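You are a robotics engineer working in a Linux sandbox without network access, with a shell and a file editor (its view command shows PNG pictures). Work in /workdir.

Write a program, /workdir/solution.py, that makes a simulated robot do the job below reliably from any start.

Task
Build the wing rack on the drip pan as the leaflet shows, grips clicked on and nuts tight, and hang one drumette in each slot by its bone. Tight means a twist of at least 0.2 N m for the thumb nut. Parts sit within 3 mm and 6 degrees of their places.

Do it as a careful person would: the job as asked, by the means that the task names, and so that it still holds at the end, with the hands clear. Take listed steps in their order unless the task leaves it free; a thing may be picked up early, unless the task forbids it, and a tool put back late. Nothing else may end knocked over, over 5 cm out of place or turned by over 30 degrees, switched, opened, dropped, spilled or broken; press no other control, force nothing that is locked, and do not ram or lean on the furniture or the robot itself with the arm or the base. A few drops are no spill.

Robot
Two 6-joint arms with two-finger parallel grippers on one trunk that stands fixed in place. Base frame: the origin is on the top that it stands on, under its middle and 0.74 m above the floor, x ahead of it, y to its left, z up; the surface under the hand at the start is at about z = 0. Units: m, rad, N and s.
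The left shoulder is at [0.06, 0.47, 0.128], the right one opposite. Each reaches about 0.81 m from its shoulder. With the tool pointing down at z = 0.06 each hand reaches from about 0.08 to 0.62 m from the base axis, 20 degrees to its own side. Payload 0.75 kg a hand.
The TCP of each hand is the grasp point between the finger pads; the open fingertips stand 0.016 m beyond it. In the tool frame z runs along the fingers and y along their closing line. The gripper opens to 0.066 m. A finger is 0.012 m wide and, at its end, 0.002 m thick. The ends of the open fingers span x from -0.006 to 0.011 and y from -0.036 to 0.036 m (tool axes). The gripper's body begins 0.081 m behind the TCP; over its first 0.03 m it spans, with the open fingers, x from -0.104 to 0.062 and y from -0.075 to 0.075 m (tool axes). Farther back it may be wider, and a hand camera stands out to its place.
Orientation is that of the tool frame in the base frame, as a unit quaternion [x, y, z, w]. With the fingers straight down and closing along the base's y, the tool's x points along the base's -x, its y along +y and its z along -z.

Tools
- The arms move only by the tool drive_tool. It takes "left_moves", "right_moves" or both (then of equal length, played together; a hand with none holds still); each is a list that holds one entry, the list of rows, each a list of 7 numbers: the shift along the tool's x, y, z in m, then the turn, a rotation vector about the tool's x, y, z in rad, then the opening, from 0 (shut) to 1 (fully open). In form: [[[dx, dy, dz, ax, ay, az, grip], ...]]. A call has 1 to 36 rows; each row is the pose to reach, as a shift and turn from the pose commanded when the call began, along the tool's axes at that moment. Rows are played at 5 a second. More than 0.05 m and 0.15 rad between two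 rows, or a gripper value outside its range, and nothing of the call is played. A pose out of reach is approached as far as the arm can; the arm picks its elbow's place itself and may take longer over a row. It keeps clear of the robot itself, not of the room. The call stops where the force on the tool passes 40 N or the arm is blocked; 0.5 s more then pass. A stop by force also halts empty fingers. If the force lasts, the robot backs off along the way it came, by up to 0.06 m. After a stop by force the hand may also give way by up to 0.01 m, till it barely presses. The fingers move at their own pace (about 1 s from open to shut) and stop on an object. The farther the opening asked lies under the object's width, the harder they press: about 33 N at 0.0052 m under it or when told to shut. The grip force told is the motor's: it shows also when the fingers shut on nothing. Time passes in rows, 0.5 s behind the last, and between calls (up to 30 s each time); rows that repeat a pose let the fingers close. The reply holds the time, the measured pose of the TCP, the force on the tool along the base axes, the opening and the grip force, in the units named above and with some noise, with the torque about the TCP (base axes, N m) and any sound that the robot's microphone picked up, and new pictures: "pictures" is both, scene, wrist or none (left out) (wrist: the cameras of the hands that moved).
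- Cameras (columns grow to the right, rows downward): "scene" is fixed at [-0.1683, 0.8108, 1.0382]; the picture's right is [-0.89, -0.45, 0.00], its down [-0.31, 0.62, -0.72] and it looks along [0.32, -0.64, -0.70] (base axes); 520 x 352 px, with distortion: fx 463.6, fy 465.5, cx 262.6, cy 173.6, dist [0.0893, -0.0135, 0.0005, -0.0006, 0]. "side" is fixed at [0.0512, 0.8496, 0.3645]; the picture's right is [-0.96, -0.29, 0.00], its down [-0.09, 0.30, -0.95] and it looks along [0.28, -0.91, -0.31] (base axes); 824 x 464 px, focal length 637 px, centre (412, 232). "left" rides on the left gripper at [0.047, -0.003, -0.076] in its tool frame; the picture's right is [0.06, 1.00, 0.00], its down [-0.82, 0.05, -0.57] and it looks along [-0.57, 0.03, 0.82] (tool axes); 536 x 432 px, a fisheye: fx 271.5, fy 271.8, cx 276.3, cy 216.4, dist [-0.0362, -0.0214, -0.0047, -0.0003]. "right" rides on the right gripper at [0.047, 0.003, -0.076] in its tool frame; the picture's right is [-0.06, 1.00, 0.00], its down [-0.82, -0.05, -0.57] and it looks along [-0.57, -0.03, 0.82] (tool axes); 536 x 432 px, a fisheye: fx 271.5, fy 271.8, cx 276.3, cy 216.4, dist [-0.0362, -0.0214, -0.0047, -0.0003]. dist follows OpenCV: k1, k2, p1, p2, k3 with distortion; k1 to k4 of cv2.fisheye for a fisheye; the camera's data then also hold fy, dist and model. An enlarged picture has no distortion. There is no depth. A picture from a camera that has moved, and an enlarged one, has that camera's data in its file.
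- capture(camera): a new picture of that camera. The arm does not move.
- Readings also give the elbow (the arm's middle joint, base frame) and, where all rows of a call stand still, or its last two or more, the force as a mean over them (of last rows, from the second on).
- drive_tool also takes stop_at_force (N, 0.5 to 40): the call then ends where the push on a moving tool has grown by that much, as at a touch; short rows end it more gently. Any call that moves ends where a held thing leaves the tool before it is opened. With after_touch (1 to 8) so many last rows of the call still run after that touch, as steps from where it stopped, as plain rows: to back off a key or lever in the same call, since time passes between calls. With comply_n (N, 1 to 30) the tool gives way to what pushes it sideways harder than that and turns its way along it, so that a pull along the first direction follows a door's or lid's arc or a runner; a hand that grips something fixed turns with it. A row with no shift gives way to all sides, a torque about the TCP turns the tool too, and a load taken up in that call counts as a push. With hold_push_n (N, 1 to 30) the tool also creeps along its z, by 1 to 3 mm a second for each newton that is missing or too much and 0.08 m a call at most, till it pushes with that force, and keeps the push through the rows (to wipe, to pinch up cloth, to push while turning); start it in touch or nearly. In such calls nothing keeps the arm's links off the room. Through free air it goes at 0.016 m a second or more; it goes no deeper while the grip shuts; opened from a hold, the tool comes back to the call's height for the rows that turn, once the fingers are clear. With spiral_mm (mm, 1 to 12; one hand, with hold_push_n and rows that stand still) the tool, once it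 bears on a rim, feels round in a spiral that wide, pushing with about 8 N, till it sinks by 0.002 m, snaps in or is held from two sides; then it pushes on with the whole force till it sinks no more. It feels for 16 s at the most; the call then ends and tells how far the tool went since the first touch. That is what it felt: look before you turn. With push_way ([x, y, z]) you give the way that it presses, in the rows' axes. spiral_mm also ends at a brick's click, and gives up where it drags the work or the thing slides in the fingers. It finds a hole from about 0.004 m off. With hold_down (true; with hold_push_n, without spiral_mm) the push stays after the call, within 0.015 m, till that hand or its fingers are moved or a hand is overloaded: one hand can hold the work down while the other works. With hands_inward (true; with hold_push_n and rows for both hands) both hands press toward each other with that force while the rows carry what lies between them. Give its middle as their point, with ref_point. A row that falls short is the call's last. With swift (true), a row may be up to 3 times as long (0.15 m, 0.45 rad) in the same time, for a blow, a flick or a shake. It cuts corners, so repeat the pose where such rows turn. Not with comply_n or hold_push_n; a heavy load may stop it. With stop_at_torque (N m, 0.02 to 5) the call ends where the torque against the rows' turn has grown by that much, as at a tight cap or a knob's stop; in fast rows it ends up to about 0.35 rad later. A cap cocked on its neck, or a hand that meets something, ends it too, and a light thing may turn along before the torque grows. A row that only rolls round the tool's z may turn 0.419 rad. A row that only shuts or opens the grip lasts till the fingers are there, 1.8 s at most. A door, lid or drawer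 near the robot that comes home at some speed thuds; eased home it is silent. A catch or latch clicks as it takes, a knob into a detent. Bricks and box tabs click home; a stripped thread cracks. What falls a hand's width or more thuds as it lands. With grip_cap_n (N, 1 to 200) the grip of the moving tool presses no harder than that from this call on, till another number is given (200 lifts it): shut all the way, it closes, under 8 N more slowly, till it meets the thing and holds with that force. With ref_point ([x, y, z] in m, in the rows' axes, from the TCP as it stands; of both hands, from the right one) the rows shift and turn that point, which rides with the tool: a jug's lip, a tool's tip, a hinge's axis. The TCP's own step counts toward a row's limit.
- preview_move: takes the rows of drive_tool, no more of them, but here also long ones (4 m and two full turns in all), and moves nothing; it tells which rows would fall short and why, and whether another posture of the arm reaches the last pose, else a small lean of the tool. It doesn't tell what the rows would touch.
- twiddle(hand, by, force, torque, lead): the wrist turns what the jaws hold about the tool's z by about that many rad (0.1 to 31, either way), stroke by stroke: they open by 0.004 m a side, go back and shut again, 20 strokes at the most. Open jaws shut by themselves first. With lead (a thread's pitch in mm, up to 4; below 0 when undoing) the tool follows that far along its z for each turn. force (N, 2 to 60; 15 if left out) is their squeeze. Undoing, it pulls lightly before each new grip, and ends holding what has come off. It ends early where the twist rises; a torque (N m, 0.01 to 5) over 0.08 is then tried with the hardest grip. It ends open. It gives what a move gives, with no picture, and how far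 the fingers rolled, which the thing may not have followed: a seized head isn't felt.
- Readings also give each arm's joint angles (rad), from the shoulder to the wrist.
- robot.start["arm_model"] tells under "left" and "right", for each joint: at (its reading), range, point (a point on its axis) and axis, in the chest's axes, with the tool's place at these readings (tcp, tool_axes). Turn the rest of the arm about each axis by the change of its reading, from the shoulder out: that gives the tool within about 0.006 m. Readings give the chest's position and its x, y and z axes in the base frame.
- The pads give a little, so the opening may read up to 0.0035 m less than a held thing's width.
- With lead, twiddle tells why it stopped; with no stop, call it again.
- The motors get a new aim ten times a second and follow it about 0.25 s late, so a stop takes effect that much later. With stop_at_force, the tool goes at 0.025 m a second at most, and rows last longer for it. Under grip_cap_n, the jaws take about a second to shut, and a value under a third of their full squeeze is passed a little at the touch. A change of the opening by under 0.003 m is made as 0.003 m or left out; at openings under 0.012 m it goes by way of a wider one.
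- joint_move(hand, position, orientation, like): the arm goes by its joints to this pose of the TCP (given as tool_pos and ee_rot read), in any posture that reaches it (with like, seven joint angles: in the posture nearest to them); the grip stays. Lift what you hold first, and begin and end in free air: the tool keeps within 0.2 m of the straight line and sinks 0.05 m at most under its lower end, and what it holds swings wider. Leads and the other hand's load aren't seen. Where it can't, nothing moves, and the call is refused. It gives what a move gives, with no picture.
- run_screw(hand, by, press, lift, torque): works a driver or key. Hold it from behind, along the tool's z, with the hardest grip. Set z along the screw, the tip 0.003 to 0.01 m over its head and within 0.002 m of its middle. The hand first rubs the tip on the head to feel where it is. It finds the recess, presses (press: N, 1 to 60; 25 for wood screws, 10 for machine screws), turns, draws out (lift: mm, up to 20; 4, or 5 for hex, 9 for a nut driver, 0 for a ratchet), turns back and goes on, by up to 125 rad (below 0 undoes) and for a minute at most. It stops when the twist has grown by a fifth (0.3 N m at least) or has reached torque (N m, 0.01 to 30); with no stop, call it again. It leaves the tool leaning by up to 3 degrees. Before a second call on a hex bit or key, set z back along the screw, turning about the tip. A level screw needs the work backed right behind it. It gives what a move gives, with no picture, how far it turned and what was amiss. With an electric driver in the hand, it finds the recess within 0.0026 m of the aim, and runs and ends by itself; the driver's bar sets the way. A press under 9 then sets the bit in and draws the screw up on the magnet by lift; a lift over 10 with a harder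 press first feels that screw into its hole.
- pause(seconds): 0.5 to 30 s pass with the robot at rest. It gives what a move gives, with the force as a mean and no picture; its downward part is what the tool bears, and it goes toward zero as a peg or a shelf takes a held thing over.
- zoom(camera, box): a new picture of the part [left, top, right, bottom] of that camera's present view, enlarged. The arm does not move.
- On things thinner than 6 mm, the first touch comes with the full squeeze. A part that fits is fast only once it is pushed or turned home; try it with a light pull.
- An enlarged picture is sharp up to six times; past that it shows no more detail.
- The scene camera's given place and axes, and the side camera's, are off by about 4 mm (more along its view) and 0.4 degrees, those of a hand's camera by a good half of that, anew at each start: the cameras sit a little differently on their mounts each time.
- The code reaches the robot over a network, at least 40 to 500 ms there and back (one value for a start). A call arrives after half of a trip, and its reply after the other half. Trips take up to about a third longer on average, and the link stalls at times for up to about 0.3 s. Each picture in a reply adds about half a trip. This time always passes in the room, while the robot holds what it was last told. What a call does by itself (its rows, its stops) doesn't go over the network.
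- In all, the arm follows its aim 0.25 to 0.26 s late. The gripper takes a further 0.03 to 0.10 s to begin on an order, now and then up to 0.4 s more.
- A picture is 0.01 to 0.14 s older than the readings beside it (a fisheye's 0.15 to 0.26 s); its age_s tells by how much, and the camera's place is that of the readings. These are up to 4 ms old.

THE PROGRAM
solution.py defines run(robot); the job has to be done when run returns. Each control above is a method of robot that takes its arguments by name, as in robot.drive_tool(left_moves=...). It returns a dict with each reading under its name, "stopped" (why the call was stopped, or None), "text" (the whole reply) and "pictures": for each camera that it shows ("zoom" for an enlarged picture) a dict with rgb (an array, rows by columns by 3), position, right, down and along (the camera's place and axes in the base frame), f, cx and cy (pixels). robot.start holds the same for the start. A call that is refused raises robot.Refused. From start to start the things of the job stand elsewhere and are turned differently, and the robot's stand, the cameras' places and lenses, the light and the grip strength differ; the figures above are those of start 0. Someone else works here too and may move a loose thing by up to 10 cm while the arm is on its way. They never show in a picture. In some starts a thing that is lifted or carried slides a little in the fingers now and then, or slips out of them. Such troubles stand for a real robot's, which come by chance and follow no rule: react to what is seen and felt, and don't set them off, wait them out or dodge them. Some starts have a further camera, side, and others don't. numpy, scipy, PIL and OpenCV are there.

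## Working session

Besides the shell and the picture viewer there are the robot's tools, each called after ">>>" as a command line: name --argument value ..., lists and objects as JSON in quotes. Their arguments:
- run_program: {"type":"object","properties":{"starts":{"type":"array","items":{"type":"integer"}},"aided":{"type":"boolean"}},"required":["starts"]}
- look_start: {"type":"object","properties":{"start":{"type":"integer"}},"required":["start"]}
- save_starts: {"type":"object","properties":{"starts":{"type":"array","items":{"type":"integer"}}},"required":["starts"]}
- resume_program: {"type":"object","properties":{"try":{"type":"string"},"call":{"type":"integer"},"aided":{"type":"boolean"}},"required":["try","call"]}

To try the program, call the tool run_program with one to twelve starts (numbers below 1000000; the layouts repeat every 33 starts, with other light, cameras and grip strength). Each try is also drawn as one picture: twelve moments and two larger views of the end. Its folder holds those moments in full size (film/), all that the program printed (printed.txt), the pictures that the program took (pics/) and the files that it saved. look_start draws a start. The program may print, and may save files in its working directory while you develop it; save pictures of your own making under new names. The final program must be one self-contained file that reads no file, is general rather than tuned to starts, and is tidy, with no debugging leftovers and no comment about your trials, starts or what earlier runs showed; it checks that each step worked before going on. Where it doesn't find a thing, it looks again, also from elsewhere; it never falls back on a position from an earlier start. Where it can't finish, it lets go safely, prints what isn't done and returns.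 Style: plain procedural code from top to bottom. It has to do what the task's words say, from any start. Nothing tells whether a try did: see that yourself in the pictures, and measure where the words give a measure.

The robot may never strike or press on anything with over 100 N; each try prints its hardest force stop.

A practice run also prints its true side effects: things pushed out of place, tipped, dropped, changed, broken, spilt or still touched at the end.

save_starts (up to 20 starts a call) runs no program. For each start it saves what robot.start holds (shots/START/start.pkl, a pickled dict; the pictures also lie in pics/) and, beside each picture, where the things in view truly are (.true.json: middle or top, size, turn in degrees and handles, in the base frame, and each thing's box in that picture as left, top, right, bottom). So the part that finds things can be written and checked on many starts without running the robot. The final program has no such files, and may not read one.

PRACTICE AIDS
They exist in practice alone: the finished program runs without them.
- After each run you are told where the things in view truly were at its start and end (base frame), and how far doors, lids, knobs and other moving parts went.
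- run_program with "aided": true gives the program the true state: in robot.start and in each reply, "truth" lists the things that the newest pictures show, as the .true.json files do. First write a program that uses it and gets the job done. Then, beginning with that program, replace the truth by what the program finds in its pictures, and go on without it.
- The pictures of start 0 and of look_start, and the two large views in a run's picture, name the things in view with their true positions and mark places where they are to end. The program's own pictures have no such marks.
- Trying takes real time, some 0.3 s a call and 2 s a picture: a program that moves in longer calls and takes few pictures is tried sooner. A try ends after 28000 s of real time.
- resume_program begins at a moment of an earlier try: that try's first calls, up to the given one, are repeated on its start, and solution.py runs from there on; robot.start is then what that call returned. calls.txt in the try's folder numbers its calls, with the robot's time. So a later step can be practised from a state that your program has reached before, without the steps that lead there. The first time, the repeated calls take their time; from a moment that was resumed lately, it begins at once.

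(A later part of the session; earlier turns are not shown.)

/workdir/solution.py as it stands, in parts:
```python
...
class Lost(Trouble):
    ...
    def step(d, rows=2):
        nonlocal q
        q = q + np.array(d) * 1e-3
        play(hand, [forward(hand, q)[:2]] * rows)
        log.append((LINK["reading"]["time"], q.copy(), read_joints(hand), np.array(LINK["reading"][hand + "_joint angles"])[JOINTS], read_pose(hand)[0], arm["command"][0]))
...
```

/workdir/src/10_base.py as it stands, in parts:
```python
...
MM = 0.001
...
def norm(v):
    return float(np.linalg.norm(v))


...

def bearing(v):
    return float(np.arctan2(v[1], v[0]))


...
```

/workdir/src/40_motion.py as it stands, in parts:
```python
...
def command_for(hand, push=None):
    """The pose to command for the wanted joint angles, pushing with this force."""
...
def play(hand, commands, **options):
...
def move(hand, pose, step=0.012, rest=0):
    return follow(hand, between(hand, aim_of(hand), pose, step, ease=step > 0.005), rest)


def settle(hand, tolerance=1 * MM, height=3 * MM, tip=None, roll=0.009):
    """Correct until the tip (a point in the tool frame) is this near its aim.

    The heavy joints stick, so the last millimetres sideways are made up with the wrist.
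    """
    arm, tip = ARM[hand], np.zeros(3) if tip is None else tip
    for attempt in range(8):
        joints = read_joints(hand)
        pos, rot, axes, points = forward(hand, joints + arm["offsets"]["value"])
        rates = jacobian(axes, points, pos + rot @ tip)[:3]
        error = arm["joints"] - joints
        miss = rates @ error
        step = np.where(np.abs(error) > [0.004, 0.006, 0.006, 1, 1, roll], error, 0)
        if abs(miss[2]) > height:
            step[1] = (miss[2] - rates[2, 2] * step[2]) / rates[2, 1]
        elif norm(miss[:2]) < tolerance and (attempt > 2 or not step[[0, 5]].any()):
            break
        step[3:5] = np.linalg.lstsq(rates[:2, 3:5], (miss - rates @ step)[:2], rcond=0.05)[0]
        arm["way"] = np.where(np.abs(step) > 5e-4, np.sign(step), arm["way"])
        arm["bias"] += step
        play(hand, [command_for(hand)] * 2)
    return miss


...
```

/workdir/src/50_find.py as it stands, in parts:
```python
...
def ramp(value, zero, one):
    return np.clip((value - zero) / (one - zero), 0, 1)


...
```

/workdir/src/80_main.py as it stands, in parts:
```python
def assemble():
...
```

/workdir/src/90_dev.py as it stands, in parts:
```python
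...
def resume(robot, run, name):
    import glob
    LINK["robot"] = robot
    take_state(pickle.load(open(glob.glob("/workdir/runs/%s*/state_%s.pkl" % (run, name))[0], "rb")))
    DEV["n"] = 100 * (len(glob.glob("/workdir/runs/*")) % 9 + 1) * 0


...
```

```bash
cd /workdir && cat src/50_find.py
```

```text
# ---------------------------------------------------------------- finding things

CELL = 2.5 * MM
TABLE = np.stack(np.meshgrid(np.arange(-0.1, 0.72, CELL), np.arange(-0.7, 0.7, CELL), 0.0, indexing="ij"), -1)[:, :, 0]


def free_of_hands(view):
    """Which pixels show the table and its things, rather than the robot, the leaflet or the lens's rim."""
    if "free" not in view:
        height, width = view["image"].shape[:2]
        pixels = np.stack(np.meshgrid(np.arange(2, width, 4), np.arange(2, height, 4)), -1)
        pos, rot = eye(view)
        rays = to_rays(view["lens"], pixels.reshape(-1, 2)) @ rot.T
        ends = pos + rays * ((pos[2] - 0.01) / np.maximum(-rays[:, [2]], 0.1))
        solids = [solid for solid in blockers(view) if solid[0] is None or solid[0]["name"] == "leaflet"]
        free = ~hidden(ends, pos, solids).reshape(pixels.shape[:2]) & in_picture(view, pixels)
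        view["free"] = cv2.resize(cv2.erode(free.astype(np.float32), np.ones((3, 3))), (width, height))
    return view["free"]


def colours(view):
    """Lightness, redness and blueness of every pixel, as logarithms."""
    logs = np.log(view["image"] + 8)
    return np.dstack([logs[..., 1], logs[..., 0] - logs[..., 1], logs[..., 2] - logs[..., 1]])


def learn_table_colour(view):
    usable = colours(view)[(free_of_hands(view) > 0.5) & (view["image"].max(2) < 250)]
    ARM[view["hand"]]["table"].append(np.median(usable[usable[:, 0] > np.percentile(usable[:, 0], 65)], axis=0))


def tint_of(name, view):
    """How much each pixel looks like this kind, by its colour relative to the bare table."""
    relative = colours(view) - np.median(ARM[view["hand"]]["table"], axis=0)
    return TINTS[name](*np.moveaxis(relative, 2, 0)).astype(np.float32)


def ramp(value, zero, one):
    return np.clip((value - zero) / (one - zero), 0, 1)


TINTS = dict(
    pan=lambda light, red, blue: ramp(light, -0.2, -0.5) * ramp(blue - red, -0.05, 0.1),
    grip=lambda light, red, blue: ramp(red, 0.45, 0.7) * ramp(red + blue, 0.25, 0.5),
    nut=lambda light, red, blue: ramp(light, -0.7, -1.1) * ramp(red - blue, 0.45, 0.25),
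    drumette=lambda light, red, blue: ramp(red, 0.2, 0.35) * ramp(red + blue, -0.25, -0.1) * ramp(red + blue, 0.5, 0.3))
BLOTS = dict(pan=(10, 154, 84, 24), grip=(14, 32, 9, 8), nut=(14, 11, 11, 8), drumette=(27, 14, 14, 12))


def sight_weights(view, height):
    """How well the view shows each cell of the table's grid at this height, and at which pixel."""
    points, camera = TABLE + height * UP, eye(view)
    pixels = project(view, points, camera)
    way = camera[0] - points
    distance = np.linalg.norm(way, axis=2)
    weight = (way[..., 2] / distance).clip(0) ** 4 / np.maximum(distance / 0.3, 0.7)
    return (weight * (sample(free_of_hands(view), pixels) > 0.5) * in_picture(view, pixels)).astype(np.float32), pixels


def peaks(score, yaws, count, apart):
    """The best cells of a score map, as (score, position, yaw)."""
    score, found = score.copy(), []
    for _ in range(count):
        at = np.unravel_index(score.argmax(), score.shape)
        found.append((score[at], TABLE[at], yaws[at]))
        score[np.linalg.norm(TABLE - TABLE[at], axis=2) < apart] = -1
    return found


def blot_scores(name, views, yaws):
    """For each cell, how well a blot of this thing's colour and size fits there, and at which yaw."""
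    height, length, width, border = np.array(BLOTS[name]) * MM
    total, weights = 0, 0.03
    for view in views:
        weight, pixels = sight_weights(view, height)
        total, weights = total + weight * (2 * sample(tint_of(name, view), pixels) - 1), weights + weight
    half = int((np.hypot(length, width) + border) / CELL) + 1
    grid, scores = np.stack(np.mgrid[-half:half + 1, -half:half + 1], -1) * CELL, []
    for yaw in yaws:
        outside = (np.abs(grid @ spin(yaw)[:2, :2]) - (length, width)).max(2)
        core, rim = outside < 0, (outside > CELL) & (outside < CELL + border)
        pattern = 0.6 * core / core.sum() - 0.4 * rim / rim.sum()
        scores.append(cv2.filter2D(total / weights, -1, pattern.astype(np.float32), borderType=cv2.BORDER_CONSTANT))
    return np.max(scores, 0), np.array(yaws)[np.argmax(scores, 0)]


def slopes_of(view):
    if "slopes" not in view:
        logs = cv2.GaussianBlur(np.log(view["image"] + 12), (0, 0), 0.8)
        view["slopes"] = [cv2.Sobel(logs, -1, dx, 1 - dx, scale=1 / 8) for dx in (1, 0)]
    return view["slopes"]


def outline_scores(name, views, yaws, height, allowed):
    """For each allowed cell, how well this thing's edges show if it stands there, and at which yaw."""
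    shape, block = SHAPES[name], 14
    sights = [sight_weights(view, height + 0.02)[0] for view in views]
    best, best_yaw = np.full(allowed.shape, -1.0), np.zeros(allowed.shape)
    for i, j in np.unique(np.argwhere(allowed) // block, axis=0) * block:
        cells = np.s_[i:i + block, j:j + block]
        places = TABLE[cells].reshape(-1, 3) + height * UP
        ranking = np.argsort([-sight[cells].mean() for sight in sights])
        for yaw in yaws:
            probe = dict(shape=shape, value=(places.mean(0), spin(yaw)), hand=None)
            total, count = 0, 20
            for view in (views[k] for k in ranking[:4]):
                own, _, normals, cues = expected_edges(view, probe, solids_of(probe, probe["value"], shape))
                if len(own):
                    pick = np.linspace(0, len(own) - 1, min(len(own), 70)).astype(int)
                    pixels = project(view, places[:, None] + own[pick] @ spin(yaw).T)
                    seen = sample(free_of_hands(view), pixels) * in_picture(view, pixels)
                    (dx, dy), (nx, ny) = (sample(slope, pixels) for slope in slopes_of(view)), normals[pick].T[..., None]
                    across, along = dx * nx + dy * ny, np.abs(dx * ny - dy * nx).mean(2)
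                    across = np.where(cues[pick].any(1), (across * cues[pick]).sum(2), np.abs(across).mean(2)).clip(0)
                    total, count = total + (seen * (across - along) / (across + along + 0.03)).sum(1), count + seen.sum(1)
            score = (total / count + np.zeros(len(places))).reshape(best[cells].shape)
            best_yaw[cells] = np.where(score > best[cells], yaw, best_yaw[cells])
            best[cells] = np.maximum(score, best[cells])
    return np.where(allowed, best, -1), best_yaw


def area(x, y):
    return (TABLE[..., 0] > x[0]) & (TABLE[..., 0] < x[1]) & (TABLE[..., 1] > y[0]) & (TABLE[..., 1] < y[1])


def named(name):
    return [thing for thing in THINGS if thing["name"] == name]


# half sizes of the patch round each kind in which no other thing's middle can stand
FOOTPRINTS = dict(pan=(160, 92), grip=(36, 14), cup=(26, 26), post=(20, 20), plate=(150, 52), nut=(18, 18),
                  drumette=(26, 26), leaflet=(112, 220))
# per kind: the height it stands at, how unsure that, its lean and yaw are, its yaws, its least score and share of edges
STANDING = dict(pan=(0, 0.2, 0.1, 4, range(-40, 41, 4), 0.5, 0.3), leaflet=(0, 1, 0.3, 0.5, [0], 0.25, 0.4),
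                grip=(5, 4, 4, 6, range(0, 180, 10), 0.55, 0.33), cup=(0, 0.5, 0.2, 0, [0], 0.25, 0.33),
                post=(8, 1, 0.7, 5, [0], 0.15, 0.36), plate=(20, 1.5, 0.3, 2, range(-12, 13, 4), 0.25, 0.4),
                nut=(5, 4, 3, 0, [0], 0.4, 0.4), drumette=(5, 1.5, 1.5, 0, [0], 0.2, 0.33))


def unclaimed(thing):
    """The cells where this thing may stand, given where the others are."""
    free = area((-0.07, 0.69), (-0.68, 0.68))
    for (pos, _), shape in FIXTURES[:3]:
        free &= np.linalg.norm(TABLE - pos, axis=2) > shape["bulk"][:, 0].max() + 0.008
    for one in THINGS:
        if one is not thing and one["value"] is not None and not one["hand"] and one["name"] in FOOTPRINTS:
            if one["name"] != "pan" or thing["name"] in ("cup", "nut"):
                middle = spot_on(one, 0.1 if one["name"] == "leaflet" else 0)
                free &= (np.abs((TABLE - middle) @ spin(heading(one)))[..., :2] > np.array(FOOTPRINTS[one["name"]]) * MM).any(2)
    return free


def best_views(views, point, count):
    def worth(view):
        camera = eye(view)
        pixels = project(view, point + 0.025 * np.array([[1, 0, 0], [-1, 0, 0], [0, 1, 0], [0, -1, 0], [0, 0, 1]]), camera)
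        seen = sample(free_of_hands(view), pixels[None])[0] * in_picture(view, pixels)
        return seen.mean() ** 2 * unit(camera[0] - point)[2] / norm(camera[0] - point)
    return [view for view in sorted(views, key=worth, reverse=True)[:count] if worth(view) > 0]


def spot(things, views, region):
    """Find things of one kind in these views. Returns those that were not found."""
    name, missing = things[0]["name"], list(things)
    height, z, lean, turned, yaws, least_score, least_share = STANDING[name]
    for thing in things:
        thing["value"] = thing["hand"] = None
    allowed, yaws = region & unclaimed(things[0]), np.array(yaws) * DEG
    if name in BLOTS:
        score, best_yaws = blot_scores(name, views, yaws)
    else:
        score, best_yaws = outline_scores(name, views, yaws, height * MM, allowed)

    def share_at(pos, yaw, need=None):
        set_thing(missing[0], (pos + height * MM * UP, spin(yaw)), spread(25 if name == "pan" else 5, z, turned, lean))
        share = fit(best_views(views, pos + 0.02 * UP, 3), missing[:1], need)[0]
        if need is None or share < need:
            missing[0]["value"] = None
        return share

    guesses = [guess for guess in peaks(np.where(allowed, score, -1), best_yaws, len(things) + 3, 0.026) if guess[0] > least_score]
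    if name not in BLOTS:
        guesses.sort(key=lambda guess: -guess[0] - share_at(*guess[1:]))
    for _, pos, yaw in guesses:
        if missing and unclaimed(missing[0])[tuple(((pos - TABLE[0, 0])[:2] / CELL).round().astype(int))]:
            if share_at(pos, yaw, least_share) >= least_share:
                missing.pop(0)
    return missing


def looks_right(view, thing):
    """Whether a thing's colour shows where it is believed to be."""
    if thing["name"] not in ("grip", "nut", "drumette"):
        return True
    height, length, width, _ = np.array(BLOTS[thing["name"]]) * MM
    points = np.array([spot_on(thing, x * length, y * width, height) for x in (-0.7, -0.35, 0.35, 0.7) for y in (-0.5, 0, 0.5)])
    pixels, solids = project(view, points), [solid for solid in blockers(view) if solid[0] is not thing]
    seen = in_picture(view, pixels) & ~hidden(points, eye(view)[0], solids)
    return seen.sum() < 3 or sample(tint_of(thing["name"], view), pixels[None])[0, seen].mean() > 0.4


def look_from(hand, target, yaw, distance=0.3, pitch=0.0):
    travel(hand, viewpoint(hand, np.array(target, float), yaw, distance, pitch))
    return wide_view(hand)


def calibrate(hand):
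    """Learn this arm's joint offsets from views of the pan from several sides. Returns the views."""
    pan, toward, views, good = named("pan")[0], -90 * DEG * side_of(hand), [], 0
    for yaw, pitch, distance, along, across in CALIBRATION_VIEWS * 2:
        centre = np.array([0.33, 0, 0]) if pan["value"] is None else pan["value"][0]
        views.append(look_from(hand, centre + [along, across * side_of(hand), 0], yaw * toward, distance, pitch * DEG))
        learn_table_colour(views[-1])
        if pan["value"] is not None and fit(views[-1:], [pan], 0.3)[0] >= 0.3 or not spot([pan], views[-1:], area((0.1, 0.6), (-0.3, 0.3))):
            good += 1
        if good == len(CALIBRATION_VIEWS):
            return views
    raise Trouble("the pan is not to be seen")


CALIBRATION_VIEWS = [(0.5, 0, 0.33, -0.03, 0.03), (0.9, 15, 0.26, -0.04, 0.03), (1.7, 0, 0.24, 0.0, 0.05),
                     (1.2, 25, 0.2, 0.08, 0.02), (0.0, 15, 0.24, 0.0, 0.05), (-0.6, -10, 0.24, -0.08, 0.05),
                     (0.6, -15, 0.2, -0.1, 0.04), (0.2, 20, 0.27, 0.03, 0.03)]
SURVEY_VIEWS = [(0.47, 0.24, 0, 15), (0.33, 0.25, 0, 0), (0.18, 0.22, 0, 0), (0.03, 0.2, 0, 0), (0.3, 0.38, -90, 0), (0.42, 0.42, 0, 0)]


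def survey():
    """Calibrate both arms and find what is to be seen from above."""
    views, pan = [], named("pan")[0]
    for hand in HANDS:
        park(hand)
    for hand in ("right", "left"):
        views += calibrate(hand)
        for x, y, yaw, pitch in SURVEY_VIEWS:
            views.append(look_from(hand, (x, y * side_of(hand), 0), yaw * side_of(hand) * DEG, 0.32, pitch * DEG))
            fit(views[-1:], [pan], 0.35)
        park(hand)
    x, y, _ = pan["value"][0]
    everywhere = area((-1, 1), (-1, 1))
    for name, region in (("leaflet", area((x + 0.14, x + 0.34), (y - 0.12, y + 0.12))), ("grip", everywhere), ("drumette", everywhere),
                         ("plate", area((0.15, 0.5), (y + 0.12, y + 0.32))), ("post", area((0.15, 0.62), (y - 0.33, y - 0.1))),
                         ("nut", everywhere), ("cup", everywhere)):
        for view in views:
            view.pop("free", None)
        note(name, "missing", len(spot(named(name), views, region)), [(t["value"][0] * 1000, round(heading(t) / DEG)) for t in named(name) if t["value"] is not None])
    for thing in THINGS:
        if thing["value"] is None and thing["name"] not in ("leaflet", "drumette"):
            find_again(thing)
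    near, far = sorted((post["value"][0] for post in named("post")), key=lambda pos: pos[0])
    FIXTURES.append((((near + far) / 2, spin(bearing(far - near))), SHAPES["board"]))
    FIXTURES.append((named("plate")[0]["value"], SHAPES["rest"]))


def around(point, radius):
    return np.linalg.norm(TABLE - flat(point), axis=2) < radius


def find_again(thing):
    """Search for a thing round the place where it was last, then all over the table."""
    if thing["value"] is not None:
        centre = flat(pose_of(thing)[0])
        hand = min(HANDS, key=lambda hand: norm(centre - shoulder(hand)) + (held_by(hand) is not None))
        thing["value"] = thing["hand"] = None
        park(other(hand))
        views, yaw = [], bearing(centre - shoulder(hand))
        for ahead, swing in ((0.03, 0), (-0.06, 0), (0, 1.3), (0, -1.3)):
            views.append(look_from(hand, centre + spin(yaw) @ [ahead, 0, 0], yaw + swing, 0.28, 10 * DEG))
            if len(views) > 1 and not spot([thing], views, around(centre, 0.14)):
                return
    if spot([thing], look_all_over(), around(np.zeros(3), 1)):
        raise Trouble(f"a {thing['name']} is not to be seen")


def look_all_over():
    views = []
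    for hand in HANDS:
        park(other(hand))
        for x, y, yaw, pitch in SURVEY_VIEWS + [(0.38, 0.03, -60, 15), (0.15, 0.03, -60, 0)]:
            target = np.array([x, y * side_of(hand), 0]) + RANDOM.uniform(-0.03, 0.03, 3) * [1, 1, 0]
            views.append(look_from(hand, target, yaw * side_of(hand) * DEG, 0.32, pitch * DEG))
    return views
```

```bash
cd /workdir && cat src/60_handle.py src/70_job.py src/80_main.py
```

```text
# ---------------------------------------------------------------- choosing a grasp

def hold(height, inset, width, openings, yaws, offsets=(0,), pitches=range(-30, 41, 10), best=0, ahead=3, force=200):
    """The ways to take a kind: at what height on it, how far from the fingertips, and so on (mm, degrees, N)."""
    grasps = []
    for yaw in yaws:
        for pitch in pitches:
            for offset in offsets:
                rot = pointing_down(yaw * DEG, pitch * DEG)
                pos = (np.array([offset, 0, height]) - rot @ [ahead, 0, 16 - inset]) * MM
                cost = abs(pitch - best) / 20 + (pitch < 0) * 0.2 + abs(offset) / 8
                grasps += [dict(pose=(pos, rot), pitch=pitch, offset=offset, width=width * MM, opening=wide * MM, force=force,
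                                cost=cost + (openings[0] - wide) / 8) for wide in openings]
    return sorted(grasps, key=lambda grasp: grasp["cost"])


ALL_ROUND = range(0, 360, 30)
GRASPS = dict(grip=hold(11, 5, 18.3, (34, 25), (0, 180), (0, -20, 20)),
              cup=hold(21, 7, 45, (62, 54), ALL_ROUND, force=15),
              post=hold(88, 10, 16, (34,), (0, 90, 180, 270), best=10),
              plate=hold(11, 6, 4.8, (24,), (0, 180), pitches=(0, 10, 20)),
              nut=hold(10, 6, 26.2, (42, 35), ALL_ROUND, ahead=0.5),
              drumette=hold(75.7, 4.5, 18.5, (38,), ALL_ROUND, best=10),
              pan=hold(9, 3, 56.2, (66,), ALL_ROUND, pitches=(0, 10, 20)))
# the yaws at which each kind looks the same
SYMMETRY = dict(grip=(0, 180), cup=ALL_ROUND, post=(0, 90, 180, 270), plate=(0, 180), nut=ALL_ROUND, drumette=ALL_ROUND, pan=(0,))
IN_HAND = np.array([0.8 * MM, 0.5 * MM, 0.8 * MM, 0.7 * DEG, 1.0 * DEG, 0.7 * DEG])
SLIPPED = np.array([4 * MM, 0.5 * MM, 4 * MM, 1 * DEG, 8 * DEG, 1.5 * DEG])


def turned_by(pose, yaw):
    return pose[0], pose[1] @ spin(yaw)


def stance_cost(hand, pose, width, things, lift):
    """How awkward it is for the hand to stand here and to rise by lift."""
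    spare = min(spare_reach(hand, pose), spare_reach(hand, raised(pose, lift)))
    if not can_reach(hand, pose) or spare < 0:
        return np.inf
    gap = min(clearance(raised(pose, height), width, things) for height in (0, lift))
    body = min(clearance(raised(pose, height), None, things) for height in (0, lift))
    cost = 4 * ramp(gap, 0.006, 0) ** 2 + 40 * ramp(gap, 0.0005, -0.005) + 4 * ramp(body, 0.02, 0) ** 2 + ramp(spare, 0.02, 0)
    return cost + (roll_of(hand, pose) / np.pi) ** 2


def plan_move(thing, start, goal, lifts=(0.01, 0.01), suits=None):
    """The hand, grasp and final yaw that take a thing from start to goal most easily; cost is infinite if none does."""
    best = dict(cost=np.inf)
    for hand in HANDS:
        things, known = surroundings(hand, [thing], alone=True), {}

        def cost_at(pose, width, lift):
            key = (*pose[0].round(4), *pose[1].round(2).ravel(), width)
            if key not in known:
                known[key] = stance_cost(hand, pose, width, things, lift)
            return known[key]

        for grasp in GRASPS[thing["name"]]:
            if grasp["cost"] < min(best["cost"], 15):
                taking = grasp["cost"] + cost_at(compose(start, grasp["pose"]), grasp["opening"], lifts[0])
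                for yaw in np.array(SYMMETRY[thing["name"]]) * DEG if taking < min(best["cost"], 15) else ():
                    end = compose(turned_by(goal, yaw), grasp["pose"])
                    if suits is None or suits(hand, grasp, end):
                        cost = taking + cost_at(end, grasp["width"] + 0.006, lifts[1])
                        if cost < min(best["cost"], 15):
                            best = dict(cost=cost, thing=thing, hand=hand, grasp=grasp, yaw=yaw)
    return best


# ---------------------------------------------------------------- taking things up and setting them down

def outline_of(thing, low=-1.0, high=1.0):
    pos, rot = pose_of(thing)
    points = thing["shape"]["bulk"]
    return points[(points[:, 2] > low) & (points[:, 2] < high)] @ rot.T + pos


def fit_either(views, things, thing, usual, unusual, need):
    """Fit with the usual uncertainty of one thing, or with the unusual one if that shows clearly better."""
    which, value, shares = [one is thing for one in things].index(True), thing["value"], []
    for sigma in (usual, unusual):
        set_thing(thing, value, sigma, thing["hand"])
        shares.append(fit(views, things)[which])
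    set_thing(thing, value, unusual if shares[1] > shares[0] + 0.05 else usual, thing["hand"])
    note("either", thing["name"], np.array(shares) * 100)
    return min(fit(views, things, need)) >= need


def examine(hand, thing):
    """See from close by exactly how a thing stands."""
    name, (pos, rot) = thing["name"], thing["value"]
    _, z, lean, turned, _, _, least_share = STANDING[name]
    views = [wide_view(hand) if name in ("plate", "pan") else close_view(hand, outline_of(thing), 22)]
    if name == "pan":
        loosen(thing, spread(3, 0.05, 1, 0.02))
        seen = fit(views, [thing], least_share)[0] >= least_share
    else:
        thing["value"] = pos, spin(heading(thing))
        seen = fit_either(views, [thing], thing, spread(4, z, turned, 0.3), spread(4, z, turned, 1.5 * lean), least_share)
    if not seen or norm(thing["value"][0] - pos) > 0.015 or not looks_right(views[0], thing):
        thing["value"] = pos, rot
        raise Lost(thing)


def take(hand, thing, grasp):
    """Shut the fingers on a thing."""
    name, arm = thing["name"], ARM[hand]
    park(other(hand))
    arm["grip"] = max(grasp["opening"] / FULL_OPENING, 0.8)
    top = thing["shape"]["bulk"][:, 2].max() - grasp["pose"][0][2] + 0.016
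    travel(hand, raised(compose(pose_of(thing), grasp["pose"]), top + 0.035))
    examine(hand, thing)
    pose = compose(pose_of(thing), grasp["pose"])
    arm["grip"] = grasp["opening"] / FULL_OPENING
    move(hand, raised(pose, min(top + 0.004, 0.03)))
    settle(hand, 1.2 * MM)
    move(hand, pose, 0.005)
    miss = settle(hand, 0.8 * MM, 1.2 * MM)
    pos, rot = compose(inverse(tool_pose(hand)), pose_of(thing))
    set_grip(hand, 0, grip_cap_n=grasp["force"])
    note("take", name, "miss", miss * 1000, "width", opening(hand) * 1000, "force", LINK["reading"][hand + "_gripper_force"], "moved", (tool_pose(hand)[0] - pose[0]) * 1000)
    if not grasp["width"] - 0.005 < opening(hand) < grasp["width"] + 0.003:
        set_grip(hand, grasp["opening"])
        raise Lost(thing)
    square_on = inverse(grasp["pose"])
    pitched = turn_vector(rot @ square_on[1].T) * [0, 1, 0]
    set_thing(thing, (pos * [1, 0, 1], turn(pitched) @ square_on[1]), IN_HAND, hand)


def tool_for(thing, goal):
    return compose(goal, inverse(thing["value"]))


def rise(hand, height, step=0.012):
    move(hand, raised(aim_of(hand), height), step)


def let_go(hand, margin=8 * MM):
    """Open a little and draw the hand up clear of the thing."""
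    thing = held_by(hand)
    press(hand, 0)
    pose = pose_of(thing)
    set_grip(hand, opening(hand) + margin + 2 * MM)
    set_thing(thing, pose, spread(1.5, 1, 1.5, 1))
    rise(hand, outline_of(thing)[:, 2].max() - aim_of(hand)[0][2] + 0.045)
    ARM[hand]["grip"] = 1.0


def seat(x=0.0, y=0.0, z=0.0):
    """A place on the pan, in mm."""
    return np.array([x, y, z]) * MM, np.eye(3)


def seat_pose(place):
    return compose(named("pan")[0]["value"], place)


def off_seat(thing, place):
    """How far a thing is from a place, along the pan's axes."""
    return (pose_of(thing)[0] - seat_pose(place)[0]) @ seat_pose(place)[1] @ place[1].T


def carry_along():
    for thing in THINGS:
        if thing["seat"] and not thing["hand"]:
            thing["value"] = seat_pose(thing["seat"])


def take_aim(hand, thing, place, height, guides=()):
    """Hold the thing over its place on the pan, and see exactly how both stand."""
    pan = named("pan")[0]
    pos, rot = raised(tool_for(thing, seat_pose(place)), height)
    travel(hand, (pos - 0.015 * unit(flat(rot[:, 0])), rot))
    target = seat_pose(place)[0] + (height - 0.018) * UP + 0.02 * np.array([[1, 1, 0], [1, -1, 0], [-1, 1, 0], [-1, -1, 0]])
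    views = [wide_view(hand), close_view(hand, np.vstack([outline_of(thing, high=0.03), target]))]
    loosen(pan, spread(1.5, 0.05, 0.5, 0.02))
    seen = fit_either(views, [pan, thing, *guides], thing, IN_HAND, SLIPPED, 0.3)
    carry_along()
    if not seen:
        raise Trouble(f"the pan or the {thing['name']} is not where it should be")


def lower_into(hand, thing, place, depth, force, guides=(), roll=0.009):
    """Lower the held thing into its place, which it enters at this height over its seat, and press it home."""
    for _ in range(4):
        take_aim(hand, thing, place, depth + 0.018, guides)
        goal = tool_for(thing, seat_pose(place))
        move(hand, raised(goal, depth + 0.004), 0.006)
        miss = settle(hand, 0.4 * MM, 1.5 * MM, thing["value"][0], roll)
        move(hand, raised(goal, depth - 0.005), 0.003)
        press(hand, 4)
        note("enter", thing["name"], "miss", miss * 1000, "off", off_seat(thing, place) * 1000, "depth", depth * 1000)
        if off_seat(thing, place)[2] < depth - 0.003:
            move(hand, goal, 0.005)
            press(hand, force)
            note("home", thing["name"], "off", off_seat(thing, place) * 1000, LINK["reading"][hand + "_ft_force"])
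            if off_seat(thing, place)[2] < 0.003:
                return
        press(hand, 0)
        move(hand, raised(goal, depth + 0.01), 0.005)
    raise Trouble(f"the {thing['name']} does not go into its place")


def set_down(hand, thing, place):
    take_aim(hand, thing, place, 0.03)
    move(hand, raised(tool_for(thing, seat_pose(place)), 0.004), 0.008)
    settle(hand, 1.5 * MM)
    rise(hand, -0.004, 0.003)
    press(hand, 3)
    let_go(hand)
# ---------------------------------------------------------------- the steps of the leaflet

POST_FOOT = PAN_FLOOR
PLATE_FOOT = POST_FOOT + SHOULDER
RACK_TOP = PLATE_FOOT + PLATE_TOP
HANGING = RACK_TOP + 7.0 - 75.7
JOB = dict(done=[])


def check_seated(hand, thing, place, tolerance=2.5 * MM):
    """Look whether a thing that was let go sits in its place; if so it belongs to the pan from now on."""
    pan, name = named("pan")[0], thing["name"]
    travel(hand, aim_of(hand), rest=1)
    views = [wide_view(hand)] + ([] if name == "plate" else [close_view(hand, outline_of(thing), 22)])
    loosen(pan, spread(1.5, 0.05, 0.5, 0.02))
    set_thing(thing, seat_pose(place), spread(3, 2, 2 * (name in ("grip", "post", "plate")), 1.5))
    shares = fit(views, [pan, thing], 0.3)
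    off = off_seat(thing, place)
    note("seated", name, off * 1000, "lean", turn_vector(thing["value"][1] @ seat_pose(place)[1].T) / DEG)
    if min(shares) < 0.3 or norm(off) > tolerance:
        raise Lost(thing)
    thing["seat"] = place


def click_on(hand, grip, place):
    LINK["heard"] = ""
    lower_into(hand, grip, place, (RIB_TOP - TAB_TOP) * MM, 24)
    if "snap" not in LINK["heard"]:
        press(hand, 32)
    if "snap" not in LINK["heard"]:
        raise Trouble("the grip did not click")
    let_go(hand, 6 * MM)


def set_in_ring(hand, cup, place):
    lower_into(hand, cup, place, (RING_TOP - PAN_FLOOR) * MM, 4)
    let_go(hand)


def plug_in(hand, post, place):
    lower_into(hand, post, place, (SOCKET_TOP - POST_FOOT) * MM, 15)
    let_go(hand)


def lay_on_posts(hand, plate, place):
    lower_into(hand, plate, place, (STUD_TOP - SHOULDER) * MM, 5, roll=0.003)
    let_go(hand)


def screw_on(hand, nut, place):
    raise Trouble("not yet")


def hang(hand, drumette, place):
    raise Trouble("not yet")


def working_place(pan):
    """The pose of the pan, near its present one, in which the arms reach all of the rack best."""
    pos, yaw = pan["value"][0], heading(pan)
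    things = [(pose_of(one), one["shape"]) for one in THINGS if one["value"] is not None and one is not pan and not one["seat"]] + FIXTURES
    free = min(least_gap([(pan["value"], PAN_BULK)], things), 0.008)

    def worth(pose):
        far, near, middle = (pose[0] + pose[1] @ [x * MM, 0, 0.15] for x in (SOCKET_X, -SOCKET_X, 0))
        margins = [max(spare_reach(hand, (far, pointing_down(0))) - 0.006 * (hand == "left") for hand in HANDS),
                   spare_reach("right", (far, pointing_down(90 * DEG, 25 * DEG))),
                   spare_reach("left", (middle, pointing_down(0, 20 * DEG))), norm(near[:2]) - 0.11]
        return min(*margins, 0.015) - 0.05 * abs(pose[0][1] - pos[1]) - 0.02 * abs(bearing(pose[1][:, 0]))

    poses = [(np.array([x, pos[1] + dy, 0]), spin(yaw + change)) for x in np.arange(0.225, 0.28, 0.005)
             for dy in np.arange(-0.06, 0.041, 0.005) for change in np.arange(-12, 13, 2) * DEG]
    for goal in sorted(poses, key=worth, reverse=True):
        way = [(pos + share * (goal[0] - pos), spin(yaw + share * (bearing(goal[1][:, 0]) - yaw))) for share in (1, 0.75, 0.5, 0.25)]
        if all(least_gap([(pose, PAN_BULK)], things) >= free - MM for pose in way):
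            note("working place", goal[0] * 1000, bearing(goal[1][:, 0]) / DEG, worth(goal) * 1000, "from", pos * 1000, yaw / DEG)
            return goal
    raise Trouble("there is no room to draw the pan nearer")


def draw_pan_nearer():
    """Slide the pan by its ring to where both posts are in reach from straight above."""
    pan = named("pan")[0]
    goal = working_place(pan)
    riders = [thing for thing in THINGS if thing["seat"]]
    for thing in riders:
        thing["value"] = None
    plan = plan_move(pan, pan["value"], goal)
    carry_along()
    hand = plan["hand"]
    take(hand, pan, plan["grasp"])
    for _ in range(4):
        miss = flat(goal[0] - pose_of(pan)[0])
        note("slide", miss * 1000, (bearing(goal[1][:, 0]) - heading(pan)) / DEG)
        if norm(miss) < 2 * MM:
            break
        pos, rot = aim_of(hand)
        move(hand, (pos + miss, spin(bearing(goal[1][:, 0]) - heading(pan)) @ rot), 0.006)
    pos, rot = tool_pose(hand)
    move(hand, (flat(pos) + aim_of(hand)[0] * UP, rot), 0.005)
    let_go(hand)
    set_thing(pan, (flat(pan["value"][0]), spin(heading(pan))), spread(3, 0.2, 2))
    carry_along()
    rise(hand, 0.06)
    examine(hand, pan)
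    carry_along()


def from_outside(hand, grasp, pose):
    """The fingers close along the rack, and the hand leans away from it."""
    pan = named("pan")[0]["value"]
    return (pose[1][:, 0] @ pan[1][:, 1]) * np.sign((pose[0] - pan[0]) @ pan[1][:, 1]) > 0.75


FLOOR_DEPOTS = [seat(x, y, PAN_FLOOR) for x in (-75, 75) for y in (-42, 42)]
PLATE_DEPOTS = [seat(x, 0, RACK_TOP) for x in (-92, 92)]
# per kind: how it is fitted, how far it is lifted at either end, which grasps suit its place, and where it may be regrasped
FITTING = dict(grip=(click_on, (0.012, 0.015), lambda hand, grasp, pose: grasp["offset"] == 0 and abs(grasp["pitch"]) < 35, FLOOR_DEPOTS),
               cup=(set_in_ring, (0.012, 0.015), None, FLOOR_DEPOTS),
               post=(plug_in, (0.03, 0.04), None, []),
               plate=(lay_on_posts, (0.02, 0.023), None, []),
               nut=(screw_on, (0.012, 0.018), lambda hand, grasp, pose: grasp["pitch"] == 0, PLATE_DEPOTS),
               drumette=(hang, (0.02, 0.008), from_outside, []))


def plan_route(name, place):
    """The first move on the easiest way of any loose thing of this kind to the place; it may end at a depot."""
    _, lifts, suits, depots = FITTING[name]
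    goal, loose = seat_pose(place), [thing for thing in named(name) if thing["value"] is not None and not thing["seat"]]
    if not loose:
        raise Lost(next(thing for thing in named(name) if not thing["seat"]))
    if name == "drumette":
        loose = sorted(loose, key=lambda thing: -thing["value"][0][1] * np.sign(place[0][1]))[:(len(loose) - 1) % 6 + 1]
        loose = sorted(loose, key=lambda thing: norm(thing["value"][0] - goal[0]))[:2]
    plans = [dict(plan_move(thing, thing["value"], goal, lifts, suits), place=place) for thing in loose]
    for depot in depots if min(plan["cost"] for plan in plans) > 6 else ():
        for thing in loose:
            if all(one is thing or one["value"] is None or one["name"] in ("pan", "plate") or norm(one["value"][0] - seat_pose(depot)[0]) > 0.04 for one in THINGS):
                plan = plan_move(thing, thing["value"], seat_pose(depot))
                cost = plan["cost"] + plan_move(thing, seat_pose(depot), goal, lifts, suits)["cost"] + 2
                plans.append(dict(plan, cost=cost, place=depot))
    plan = min(plans, key=lambda plan: plan["cost"])
    if plan["cost"] == np.inf:
        raise Trouble(f"no {name} can be reached")
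    note("plan", name, plan["hand"], "cost", plan["cost"], {k: plan["grasp"][k] for k in ("pitch", "offset", "opening")}, "to", plan["place"][0] * 1000, "from", plan["thing"]["value"][0] * 1000)
    return plan


def install(name, place):
    """Bring one thing of this kind to its place, by way of a depot if need be."""
    fit_in, lifts = FITTING[name][:2]
    for _ in range(8):
        try:
            plan = plan_route(name, place)
            hand, thing, goal = plan["hand"], plan["thing"], turned_by(plan["place"], plan["yaw"])
            take(hand, thing, plan["grasp"])
            rise(hand, lifts[0], 0.008)
            keep_state("holding")
            if plan["place"] is place:
                fit_in(hand, thing, goal)
                return check_seated(hand, thing, goal)
            set_down(hand, thing, goal)
        except Lost as lost:
            note("LOST", lost.args[0]["name"])
            find_again(lost.args[0])
    raise Trouble(f"a {name} could not be brought to its place")


def steps():
    slots = (2.5 - np.arange(6)) * SLOT_PITCH
    return ([(f"grip {k + 1}", install, "grip", seat(0, y, TAB_TOP)) for k, y in enumerate((-RIB_Y, RIB_Y))]
            + [("steam cup", install, "cup", seat(0, 0, PAN_FLOOR)), ("room to work", draw_pan_nearer)]
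            + [(f"post {k + 1}", install, "post", seat(x, 0, POST_FOOT)) for k, x in enumerate((-SOCKET_X, SOCKET_X))]
            + [("plate", install, "plate", seat(0, 0, PLATE_FOOT))]
            + [(f"nut {k + 1}", install, "nut", seat(x, 0, RACK_TOP)) for k, x in enumerate((-SOCKET_X, SOCKET_X))]
            + [(f"{hand} drumette {k + 1}", install, "drumette", seat(x, side_of(hand) * SLOT_SEAT, HANGING))
               for hand in HANDS for k, x in enumerate(slots)])
def assemble():
    for label, step, *details in steps():
        if label not in JOB["done"]:
            note("STEP", label)
            step(*details)
            JOB["done"].append(label)
            keep_state(label.replace(" ", "_"))


def run(robot):
    set_up(robot)
    survey()
    keep_state("surveyed")
    assemble()
```

```bash
cd /workdir && cat src/90_dev.py; cat build.sh; cat dv.py fv.py st.py; cat t29.py; ls runs; cat x.py
```

```text
# ---------------------------------------------------------------- development only
import pickle, traceback, os, time as _time, copy as _copy
np.set_printoptions(precision=1, suppress=True, linewidth=200)
DEV = dict(n=0, calls=0, log=None, t0=0)


def note(*a):
    if DEV["log"] is None:
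        DEV["log"] = open("log.txt", "w")
    print("%4d %6.1f" % (DEV["calls"], LINK["reading"]["time"]), *["%.2f" % x if isinstance(x, (float, np.floating)) else x for x in a], file=DEV["log"], flush=True)


def keep_state(name):
    shapes = {id(s): k for k, s in SHAPES.items()}
    saved = [(t, t["shape"]) for t in THINGS]
    for t, s in saved:
        t["shape"] = shapes.get(id(s), s)
    pickle.dump((ARM, BELIEF, THINGS, DEV["calls"], {k: v for k, v in LINK["reading"].items() if k not in ("pictures", "arm_model")}, FIXTURES, globals().get("JOB")), open("state_%s.pkl" % name, "wb"))
    for t, s in saved:
        t["shape"] = s
    note("state", name)


def take_state(data):
    a, b, c, DEV["calls"], reading, f, job = data
    ARM.clear(); ARM.update(a); BELIEF.clear(); BELIEF.update(b); THINGS[:] = c; FIXTURES[:] = f
    LINK["reading"] = reading
    if job is not None:
        JOB.clear(); JOB.update(job)
    for t in THINGS:
        if isinstance(t["shape"], str):
            t["shape"] = SHAPES.get(t["shape"])


def resume(robot, run, name):
    import glob
    LINK["robot"] = robot
    take_state(pickle.load(open(glob.glob("/workdir/runs/%s*/state_%s.pkl" % (run, name))[0], "rb")))
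    DEV["n"] = 100 * (len(glob.glob("/workdir/runs/*")) % 9 + 1) * 0


_call, _fit, _make_view, _run = call, fit, make_view, run


def call(control, **arguments):
    reply = _call(control, **arguments)
    DEV["calls"] += 1
    if "left_tool_pos" in reply:
        extra = [l for l in reply["text"].split("\n") if l and not l.startswith(("left_", "right_", "chest", "time")) and "joints allow" not in l]
        if extra or reply["stopped"]:
            note("  *", control, reply["stopped"], " | ".join(extra)[:400])
    with open("replies.pkl", "ab") as f:
        pickle.dump((DEV["calls"], control, arguments, {k: v for k, v in reply.items() if k != "pictures"}, {h: _copy.deepcopy({k: ARM[h].get(k) for k in ("joints", "command", "way", "bias")}) for h in HANDS}), f)
    return reply


def make_view(hand, picture):
    view = _make_view(hand, picture)
    DEV["n"] += 1
    view["n"] = DEV["n"]
    pickle.dump(dict(view, image=cv2.imencode(".png", picture["rgb"])[1]), open("view_%03d.pkl" % DEV["n"], "wb"))
    return view


def overlay(view, things, text=""):
    image = np.ascontiguousarray(view["image"][..., ::-1]).clip(0, 255).astype(np.uint8)
    solids = blockers(view)
    for t in things:
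        if t["value"] is not None:
            for u in expected_edges(view, t, solids)[1]:
                cv2.circle(image, tuple(int(x) for x in u * 16), 12, (0, 255, 0), -1, cv2.LINE_AA, 4)
    cv2.putText(image, str(text), (3, 16), 0, 0.5, (255, 255, 0), 1)
    return image


def fit(views, things, need=None):
    if DEV.get("offline") or need is None:
        return _fit(views, things, need)
    DEV["f"] = DEV.get("f", 0) + 1
    name = "%03d_%d" % (views[-1]["n"], DEV["f"])
    saved = DEV["log"]; DEV["log"] = open(os.devnull, "w"); keep_state("fit" + name); DEV["log"] = saved
    pickle.dump(([v["n"] for v in views], [[t is x for x in THINGS].index(True) for t in things], need), open("args_fit%s.pkl" % name, "wb"))
    before = [t["value"] for t in things]
    shares = _fit(views, things, need)
    note("fit", name, " ".join("%s %.2f d%s r%s" % (t["name"], s, (t["value"][0] - b[0]) * 1000, turn_vector(t["value"][1] @ b[1].T) / DEG) for t, s, b in zip(things, shares, before)), "" if (shares >= need).all() else "REJECTED")
    for v in views:
        cv2.imwrite("fit_%s_%03d.jpg" % (name, v["n"]), overlay(v, things, name + " " + " ".join("%s %.2f" % (t["name"], s) for t, s in zip(things, shares))))
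    return shares


def run(robot):
    t0 = _time.time()
    try:
        _run(robot)
    except Exception:
        print(traceback.format_exc()[-900:])
        note(traceback.format_exc())
    note("end", "real", _time.time() - t0, "cpu", _time.process_time())
    keep_state("end")
#!/bin/bash
# build.sh [dev] : joins src into solution.py
cd /workdir
{ for f in src/[0-8]*.py; do cat $f; printf '\n\n'; done; [ "$1" = dev ] && cat src/90_dev.py; [ -n "$2" ] && cat $2; } > solution.py
python -m py_compile solution.py && wc -l solution.py
import pickle,glob,copy,time,sys,os,json
for f in sorted(glob.glob('/workdir/src/*.py')): exec(compile(open(f).read(),f,'exec'))
np.set_printoptions(precision=2,suppress=True,linewidth=200)
from mont import mont
DEV['offline']=True; DEV['log']=sys.stdout; make_view=_make_view
class Fake: pass
def rundir(run): return glob.glob(f'/workdir/runs/{run}*')[0] if not os.path.isdir(f'/workdir/runs/{run}') else f'/workdir/runs/{run}'
def state(run,name): take_state(pickle.load(open(f'{rundir(run)}/state_{name}.pkl','rb')))
def view_of(run,n):
    v=pickle.load(open(f'{rundir(run)}/view_{n:03d}.pkl','rb')); v['image']=cv2.GaussianBlur(cv2.imdecode(v['image'],1).astype(np.float32),(0,0),0.7); return v
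def fit_case(run,name):
    name=os.path.basename(glob.glob(f'{rundir(run)}/args_fit{name}*')[0])[8:-4]
    state(run,'fit'+name); a,b,need=pickle.load(open(f'{rundir(run)}/args_fit{name}.pkl','rb')); return [view_of(run,n) for n in a],[THINGS[k] for k in b],need
def replies(run):
    f=open(f'{rundir(run)}/replies.pkl','rb'); out=[]
    while True:
        try: out.append(pickle.load(f))
        except EOFError: return out
def bgr(view): return np.ascontiguousarray(view['image'][...,::-1]).clip(0,255).astype(np.uint8)
def draw(view,things,sc=1,text=''):
    I=cv2.resize(bgr(view),None,fx=sc,fy=sc,interpolation=cv2.INTER_CUBIC); B=blockers(view)
    for t in things:
        if t['value'] is None: continue
        for u in expected_edges(view,t,B)[1]: cv2.circle(I,tuple(int(x) for x in ((u+.5)*sc-.5)*16),14,(0,255,0),-1,cv2.LINE_AA,4)
    cv2.putText(I,str(text),(3,16),0,0.5,(255,255,0),1); return I
import sys,glob,cv2
from mont import mont
# fv.py run cols scale name...   (montage of the fit overlays)
run=glob.glob(f'/workdir/runs/{sys.argv[1]}*')[0]
fs=[f for n in sys.argv[4:] for f in sorted(glob.glob(f'{run}/fit_{n}*.jpg'))]
def sq(I):
    s=536/max(I.shape[:2]); return cv2.resize(I,None,fx=s,fy=s) if s!=1 else I
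mont([sq(cv2.imread(f)) for f in fs],int(sys.argv[2]),'/workdir/v/a.png',float(sys.argv[3])); print([f.split('/')[-1] for f in fs])
from dv import *
def show(run,hand,a,b):
    state(run,'end'); off=ARM[hand]['offsets']['value']
    for n,c,ar,r,A in replies(run):
        if a<=n<=b and 'left_tool_pos' in r:
            LINK['reading']=r; q=read_joints(hand); W=A[hand]
            pos,rot,axes,points=forward(hand,q+off); miss=jacobian(axes,points,pos)[:3]@(W['joints']-q)
            print(n,c[:5],len(ar.get(hand+'_moves',[[]])[0]),'err',((W['joints']-q)*1000).round(1),'bias',(W['bias']*1000).round(1),'way',W['way'].round(1),'miss',(miss*1000).round(1),'F',r[hand+'_ft_force'])
if __name__=='__main__': show(sys.argv[1],sys.argv[2],int(sys.argv[3]),int(sys.argv[4]))
from dv import *
state('012','end')
THINGS[:] = [o for o in THINGS if o['name']!='holder']
near, far = sorted((post["value"][0] for post in named("post")), key=lambda pos: pos[0])
FIXTURES.append((((near + far) / 2, spin(bearing(far - near))), SHAPES["board"]))
FIXTURES.append((named("plate")[0]["value"], SHAPES["rest"]))
named("grip")[0]["seat"] = seat(0, -RIB_Y, TAB_TOP)
for l,st,*d in steps()[1:3]:
    t0=time.time(); plan_route(*d); print(time.time()-t0)
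named("grip")[1]["seat"] = seat(0, RIB_Y, TAB_TOP); named('cup')[0]['seat']=seat(0,0,3); carry_along()
t0=time.time(); g=working_place(named('pan')[0]); print(time.time()-t0); named('pan')[0]['value']=g; carry_along()
for l,st,*d in steps()[4:]:
    t0=time.time(); p=plan_route(*d); print(l,time.time()-t0); p['thing']['seat']=turned_by(d[1],p['yaw']); carry_along()
003_start0
004_start0
005_start0
006_start0
007_start0
007_start4
008_start0
008_start4
009_start0
010_start0
010_start18
010_start23
010_start24
010_start5
010_start9
011_start0
012_start0
013_start0
014_start0
015_start0
016_start0
off0
def _run(robot):
    resume(robot, "012", "end")
    for t in named("holder"): THINGS[:] = [o for o in THINGS if o is not t]
    park("left")
    hand = "right"; arm = ARM[hand]
    travel(hand, (np.array([0.3, -0.05, 0.14]), pointing_down(20 * DEG, 10 * DEG)))
    q = solve_joints(hand, arm["command"], arm["joints"]); log = []
    def step(d, rows=2):
        nonlocal q
        q = q + np.array(d) * 1e-3
        play(hand, [forward(hand, q)[:2]] * rows)
        log.append((LINK["reading"]["time"], q.copy(), read_joints(hand), np.array(LINK["reading"][hand + "_joint angles"])[JOINTS], read_pose(hand)[0], arm["command"][0]))
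    E = np.eye(6)
    for _ in range(6): step(np.zeros(6))
    for j, s in ((4, 3), (3, 3), (5, 4), (0, 2), (1, 4), (2, 4)):
        for sign, n in ((1, 5), (-1, 8), (1, 4)):
            for _ in range(n): step(E[j] * s * sign)
        step(np.zeros(6)); step(np.zeros(6))
    pickle.dump(log, open("sysid.pkl", "wb"))
```

View /workdir/start0/pics/000_scene.png

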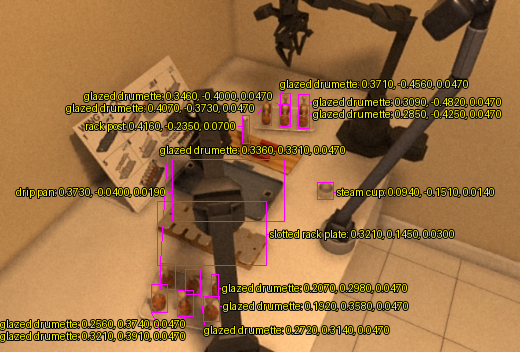

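```bash
cd /workdir && python - <<'E'
import re
p='src/40_motion.py'; s=open(p).read()
old=s[s.index("        step[3:5] = np.linalg.lstsq"):s.index("        play(hand, [command_for(hand)] * 2)")]
new='''        arm["way"] = np.where(np.abs(step) > 5e-4, np.sign(step), arm["way"])
        step[3:5] = np.linalg.lstsq(rates[:2, 3:5], (miss - rates @ step)[:2], rcond=0.05)[0]
        step[3:5] *= 0.6 + 0.4 * ramp(norm(step[3:5]), 0.005, 0.015)
        arm["bias"] += step
'''
s=s.replace(old,new)
s=s.replace("def settle(hand, tolerance=1 * MM, height=3 * MM,","def settle(hand, tolerance=1.2 * MM, height=3 * MM,")
open(p,'w').write(s)
p='src/50_find.py'; s=open(p).read()
r='''def ramp(value, zero, one):
    return np.clip((value - zero) / (one - zero), 0, 1)


'''
s=s.replace(r,''); open(p,'w').write(s)
p='src/10_base.py'; s=open(p).read()
s=s.replace("def bearing(v):",r+"def bearing(v):"); open(p,'w').write(s)
p='src/60_handle.py'; s=open(p).read()
s=s.replace("ALL_ROUND, force=15)","ALL_ROUND)").replace("settle(hand, 1.2 * MM)\n    move(hand, pose, 0.005)\n    miss = settle(hand, 0.8 * MM, 1.2 * MM)","settle(hand, 1.5 * MM)\n    move(hand, pose, 0.005)\n    miss = settle(hand, 0.9 * MM, 1.5 * MM)").replace("settle(hand, 0.4 * MM, 1.5 * MM,","settle(hand, 0.6 * MM, 2 * MM,")
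open(p,'w').write(s)
E
cat > x.py <<'E'
def _run(robot):
    resume(robot, "015", "grip_2")
    assemble()
E
./build.sh dev x.py; tail -30 runs/015_start0/log.txt | cut -c1-250
```

```text
1785 solution.py
 225  379.5 either cup [73. 73.]
 225  379.5 fit 018_11 cup 0.73 d[-0.1 -0.  -0.5] r[ 0.2 -0.1 -0. ] 
 232  389.4 take cup miss [ 0.6 -0.1  1. ] width 44.00 force 12.40 moved [-0.9 -0.  -1.1]
 233  391.2   * drive_tool stopped in row 4 (right hand): the held thing left the tool; the commanded pose is now the measured one stopped in row 4 (right hand): the held thing left the tool; the commanded pose is now the measured one
 233  391.2 Traceback (most recent call last):
  File "solution.py", line 1776, in run
    _run(robot)
    ~~~~^^^^^^^
  File "solution.py", line 1789, in _run
    assemble()
    ~~~~~~~~^^
  File "solution.py", line 1671, in assemble
    step(*details)
    ~~~~^^^^^^^^^^
  File "solution.py", line 1644, in install
    rise(hand, lifts[0], 0.008)
    ~~~~^^^^^^^^^^^^^^^^^^^^^^^
  File "solution.py", line 1410, in rise
    move(hand, raised(aim_of(hand), height), step)
    ~~~~^^^^^^^^^^^^^^^^^^^^^^^^^^^^^^^^^^^^^^^^^^
  File "solution.py", line 836, in move
    return follow(hand, between(hand, aim_of(hand), pose, step, ease=step > 0.005), rest)
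  File "solution.py", line 817, in follow
    return play(hand, commands + commands[-1:] * rest, **options)
  File "solution.py", line 806, in play
    raise Trouble(f"the {hand} hand was stopped: {reply['stopped']}")
<run_path>.Trouble: the right hand was stopped: stopped in row 4 (right hand): the held thing left the tool; the commanded pose is now the measured one

 233  391.2 end real 277.27 cpu 15.11
 233  391.2 state end
```

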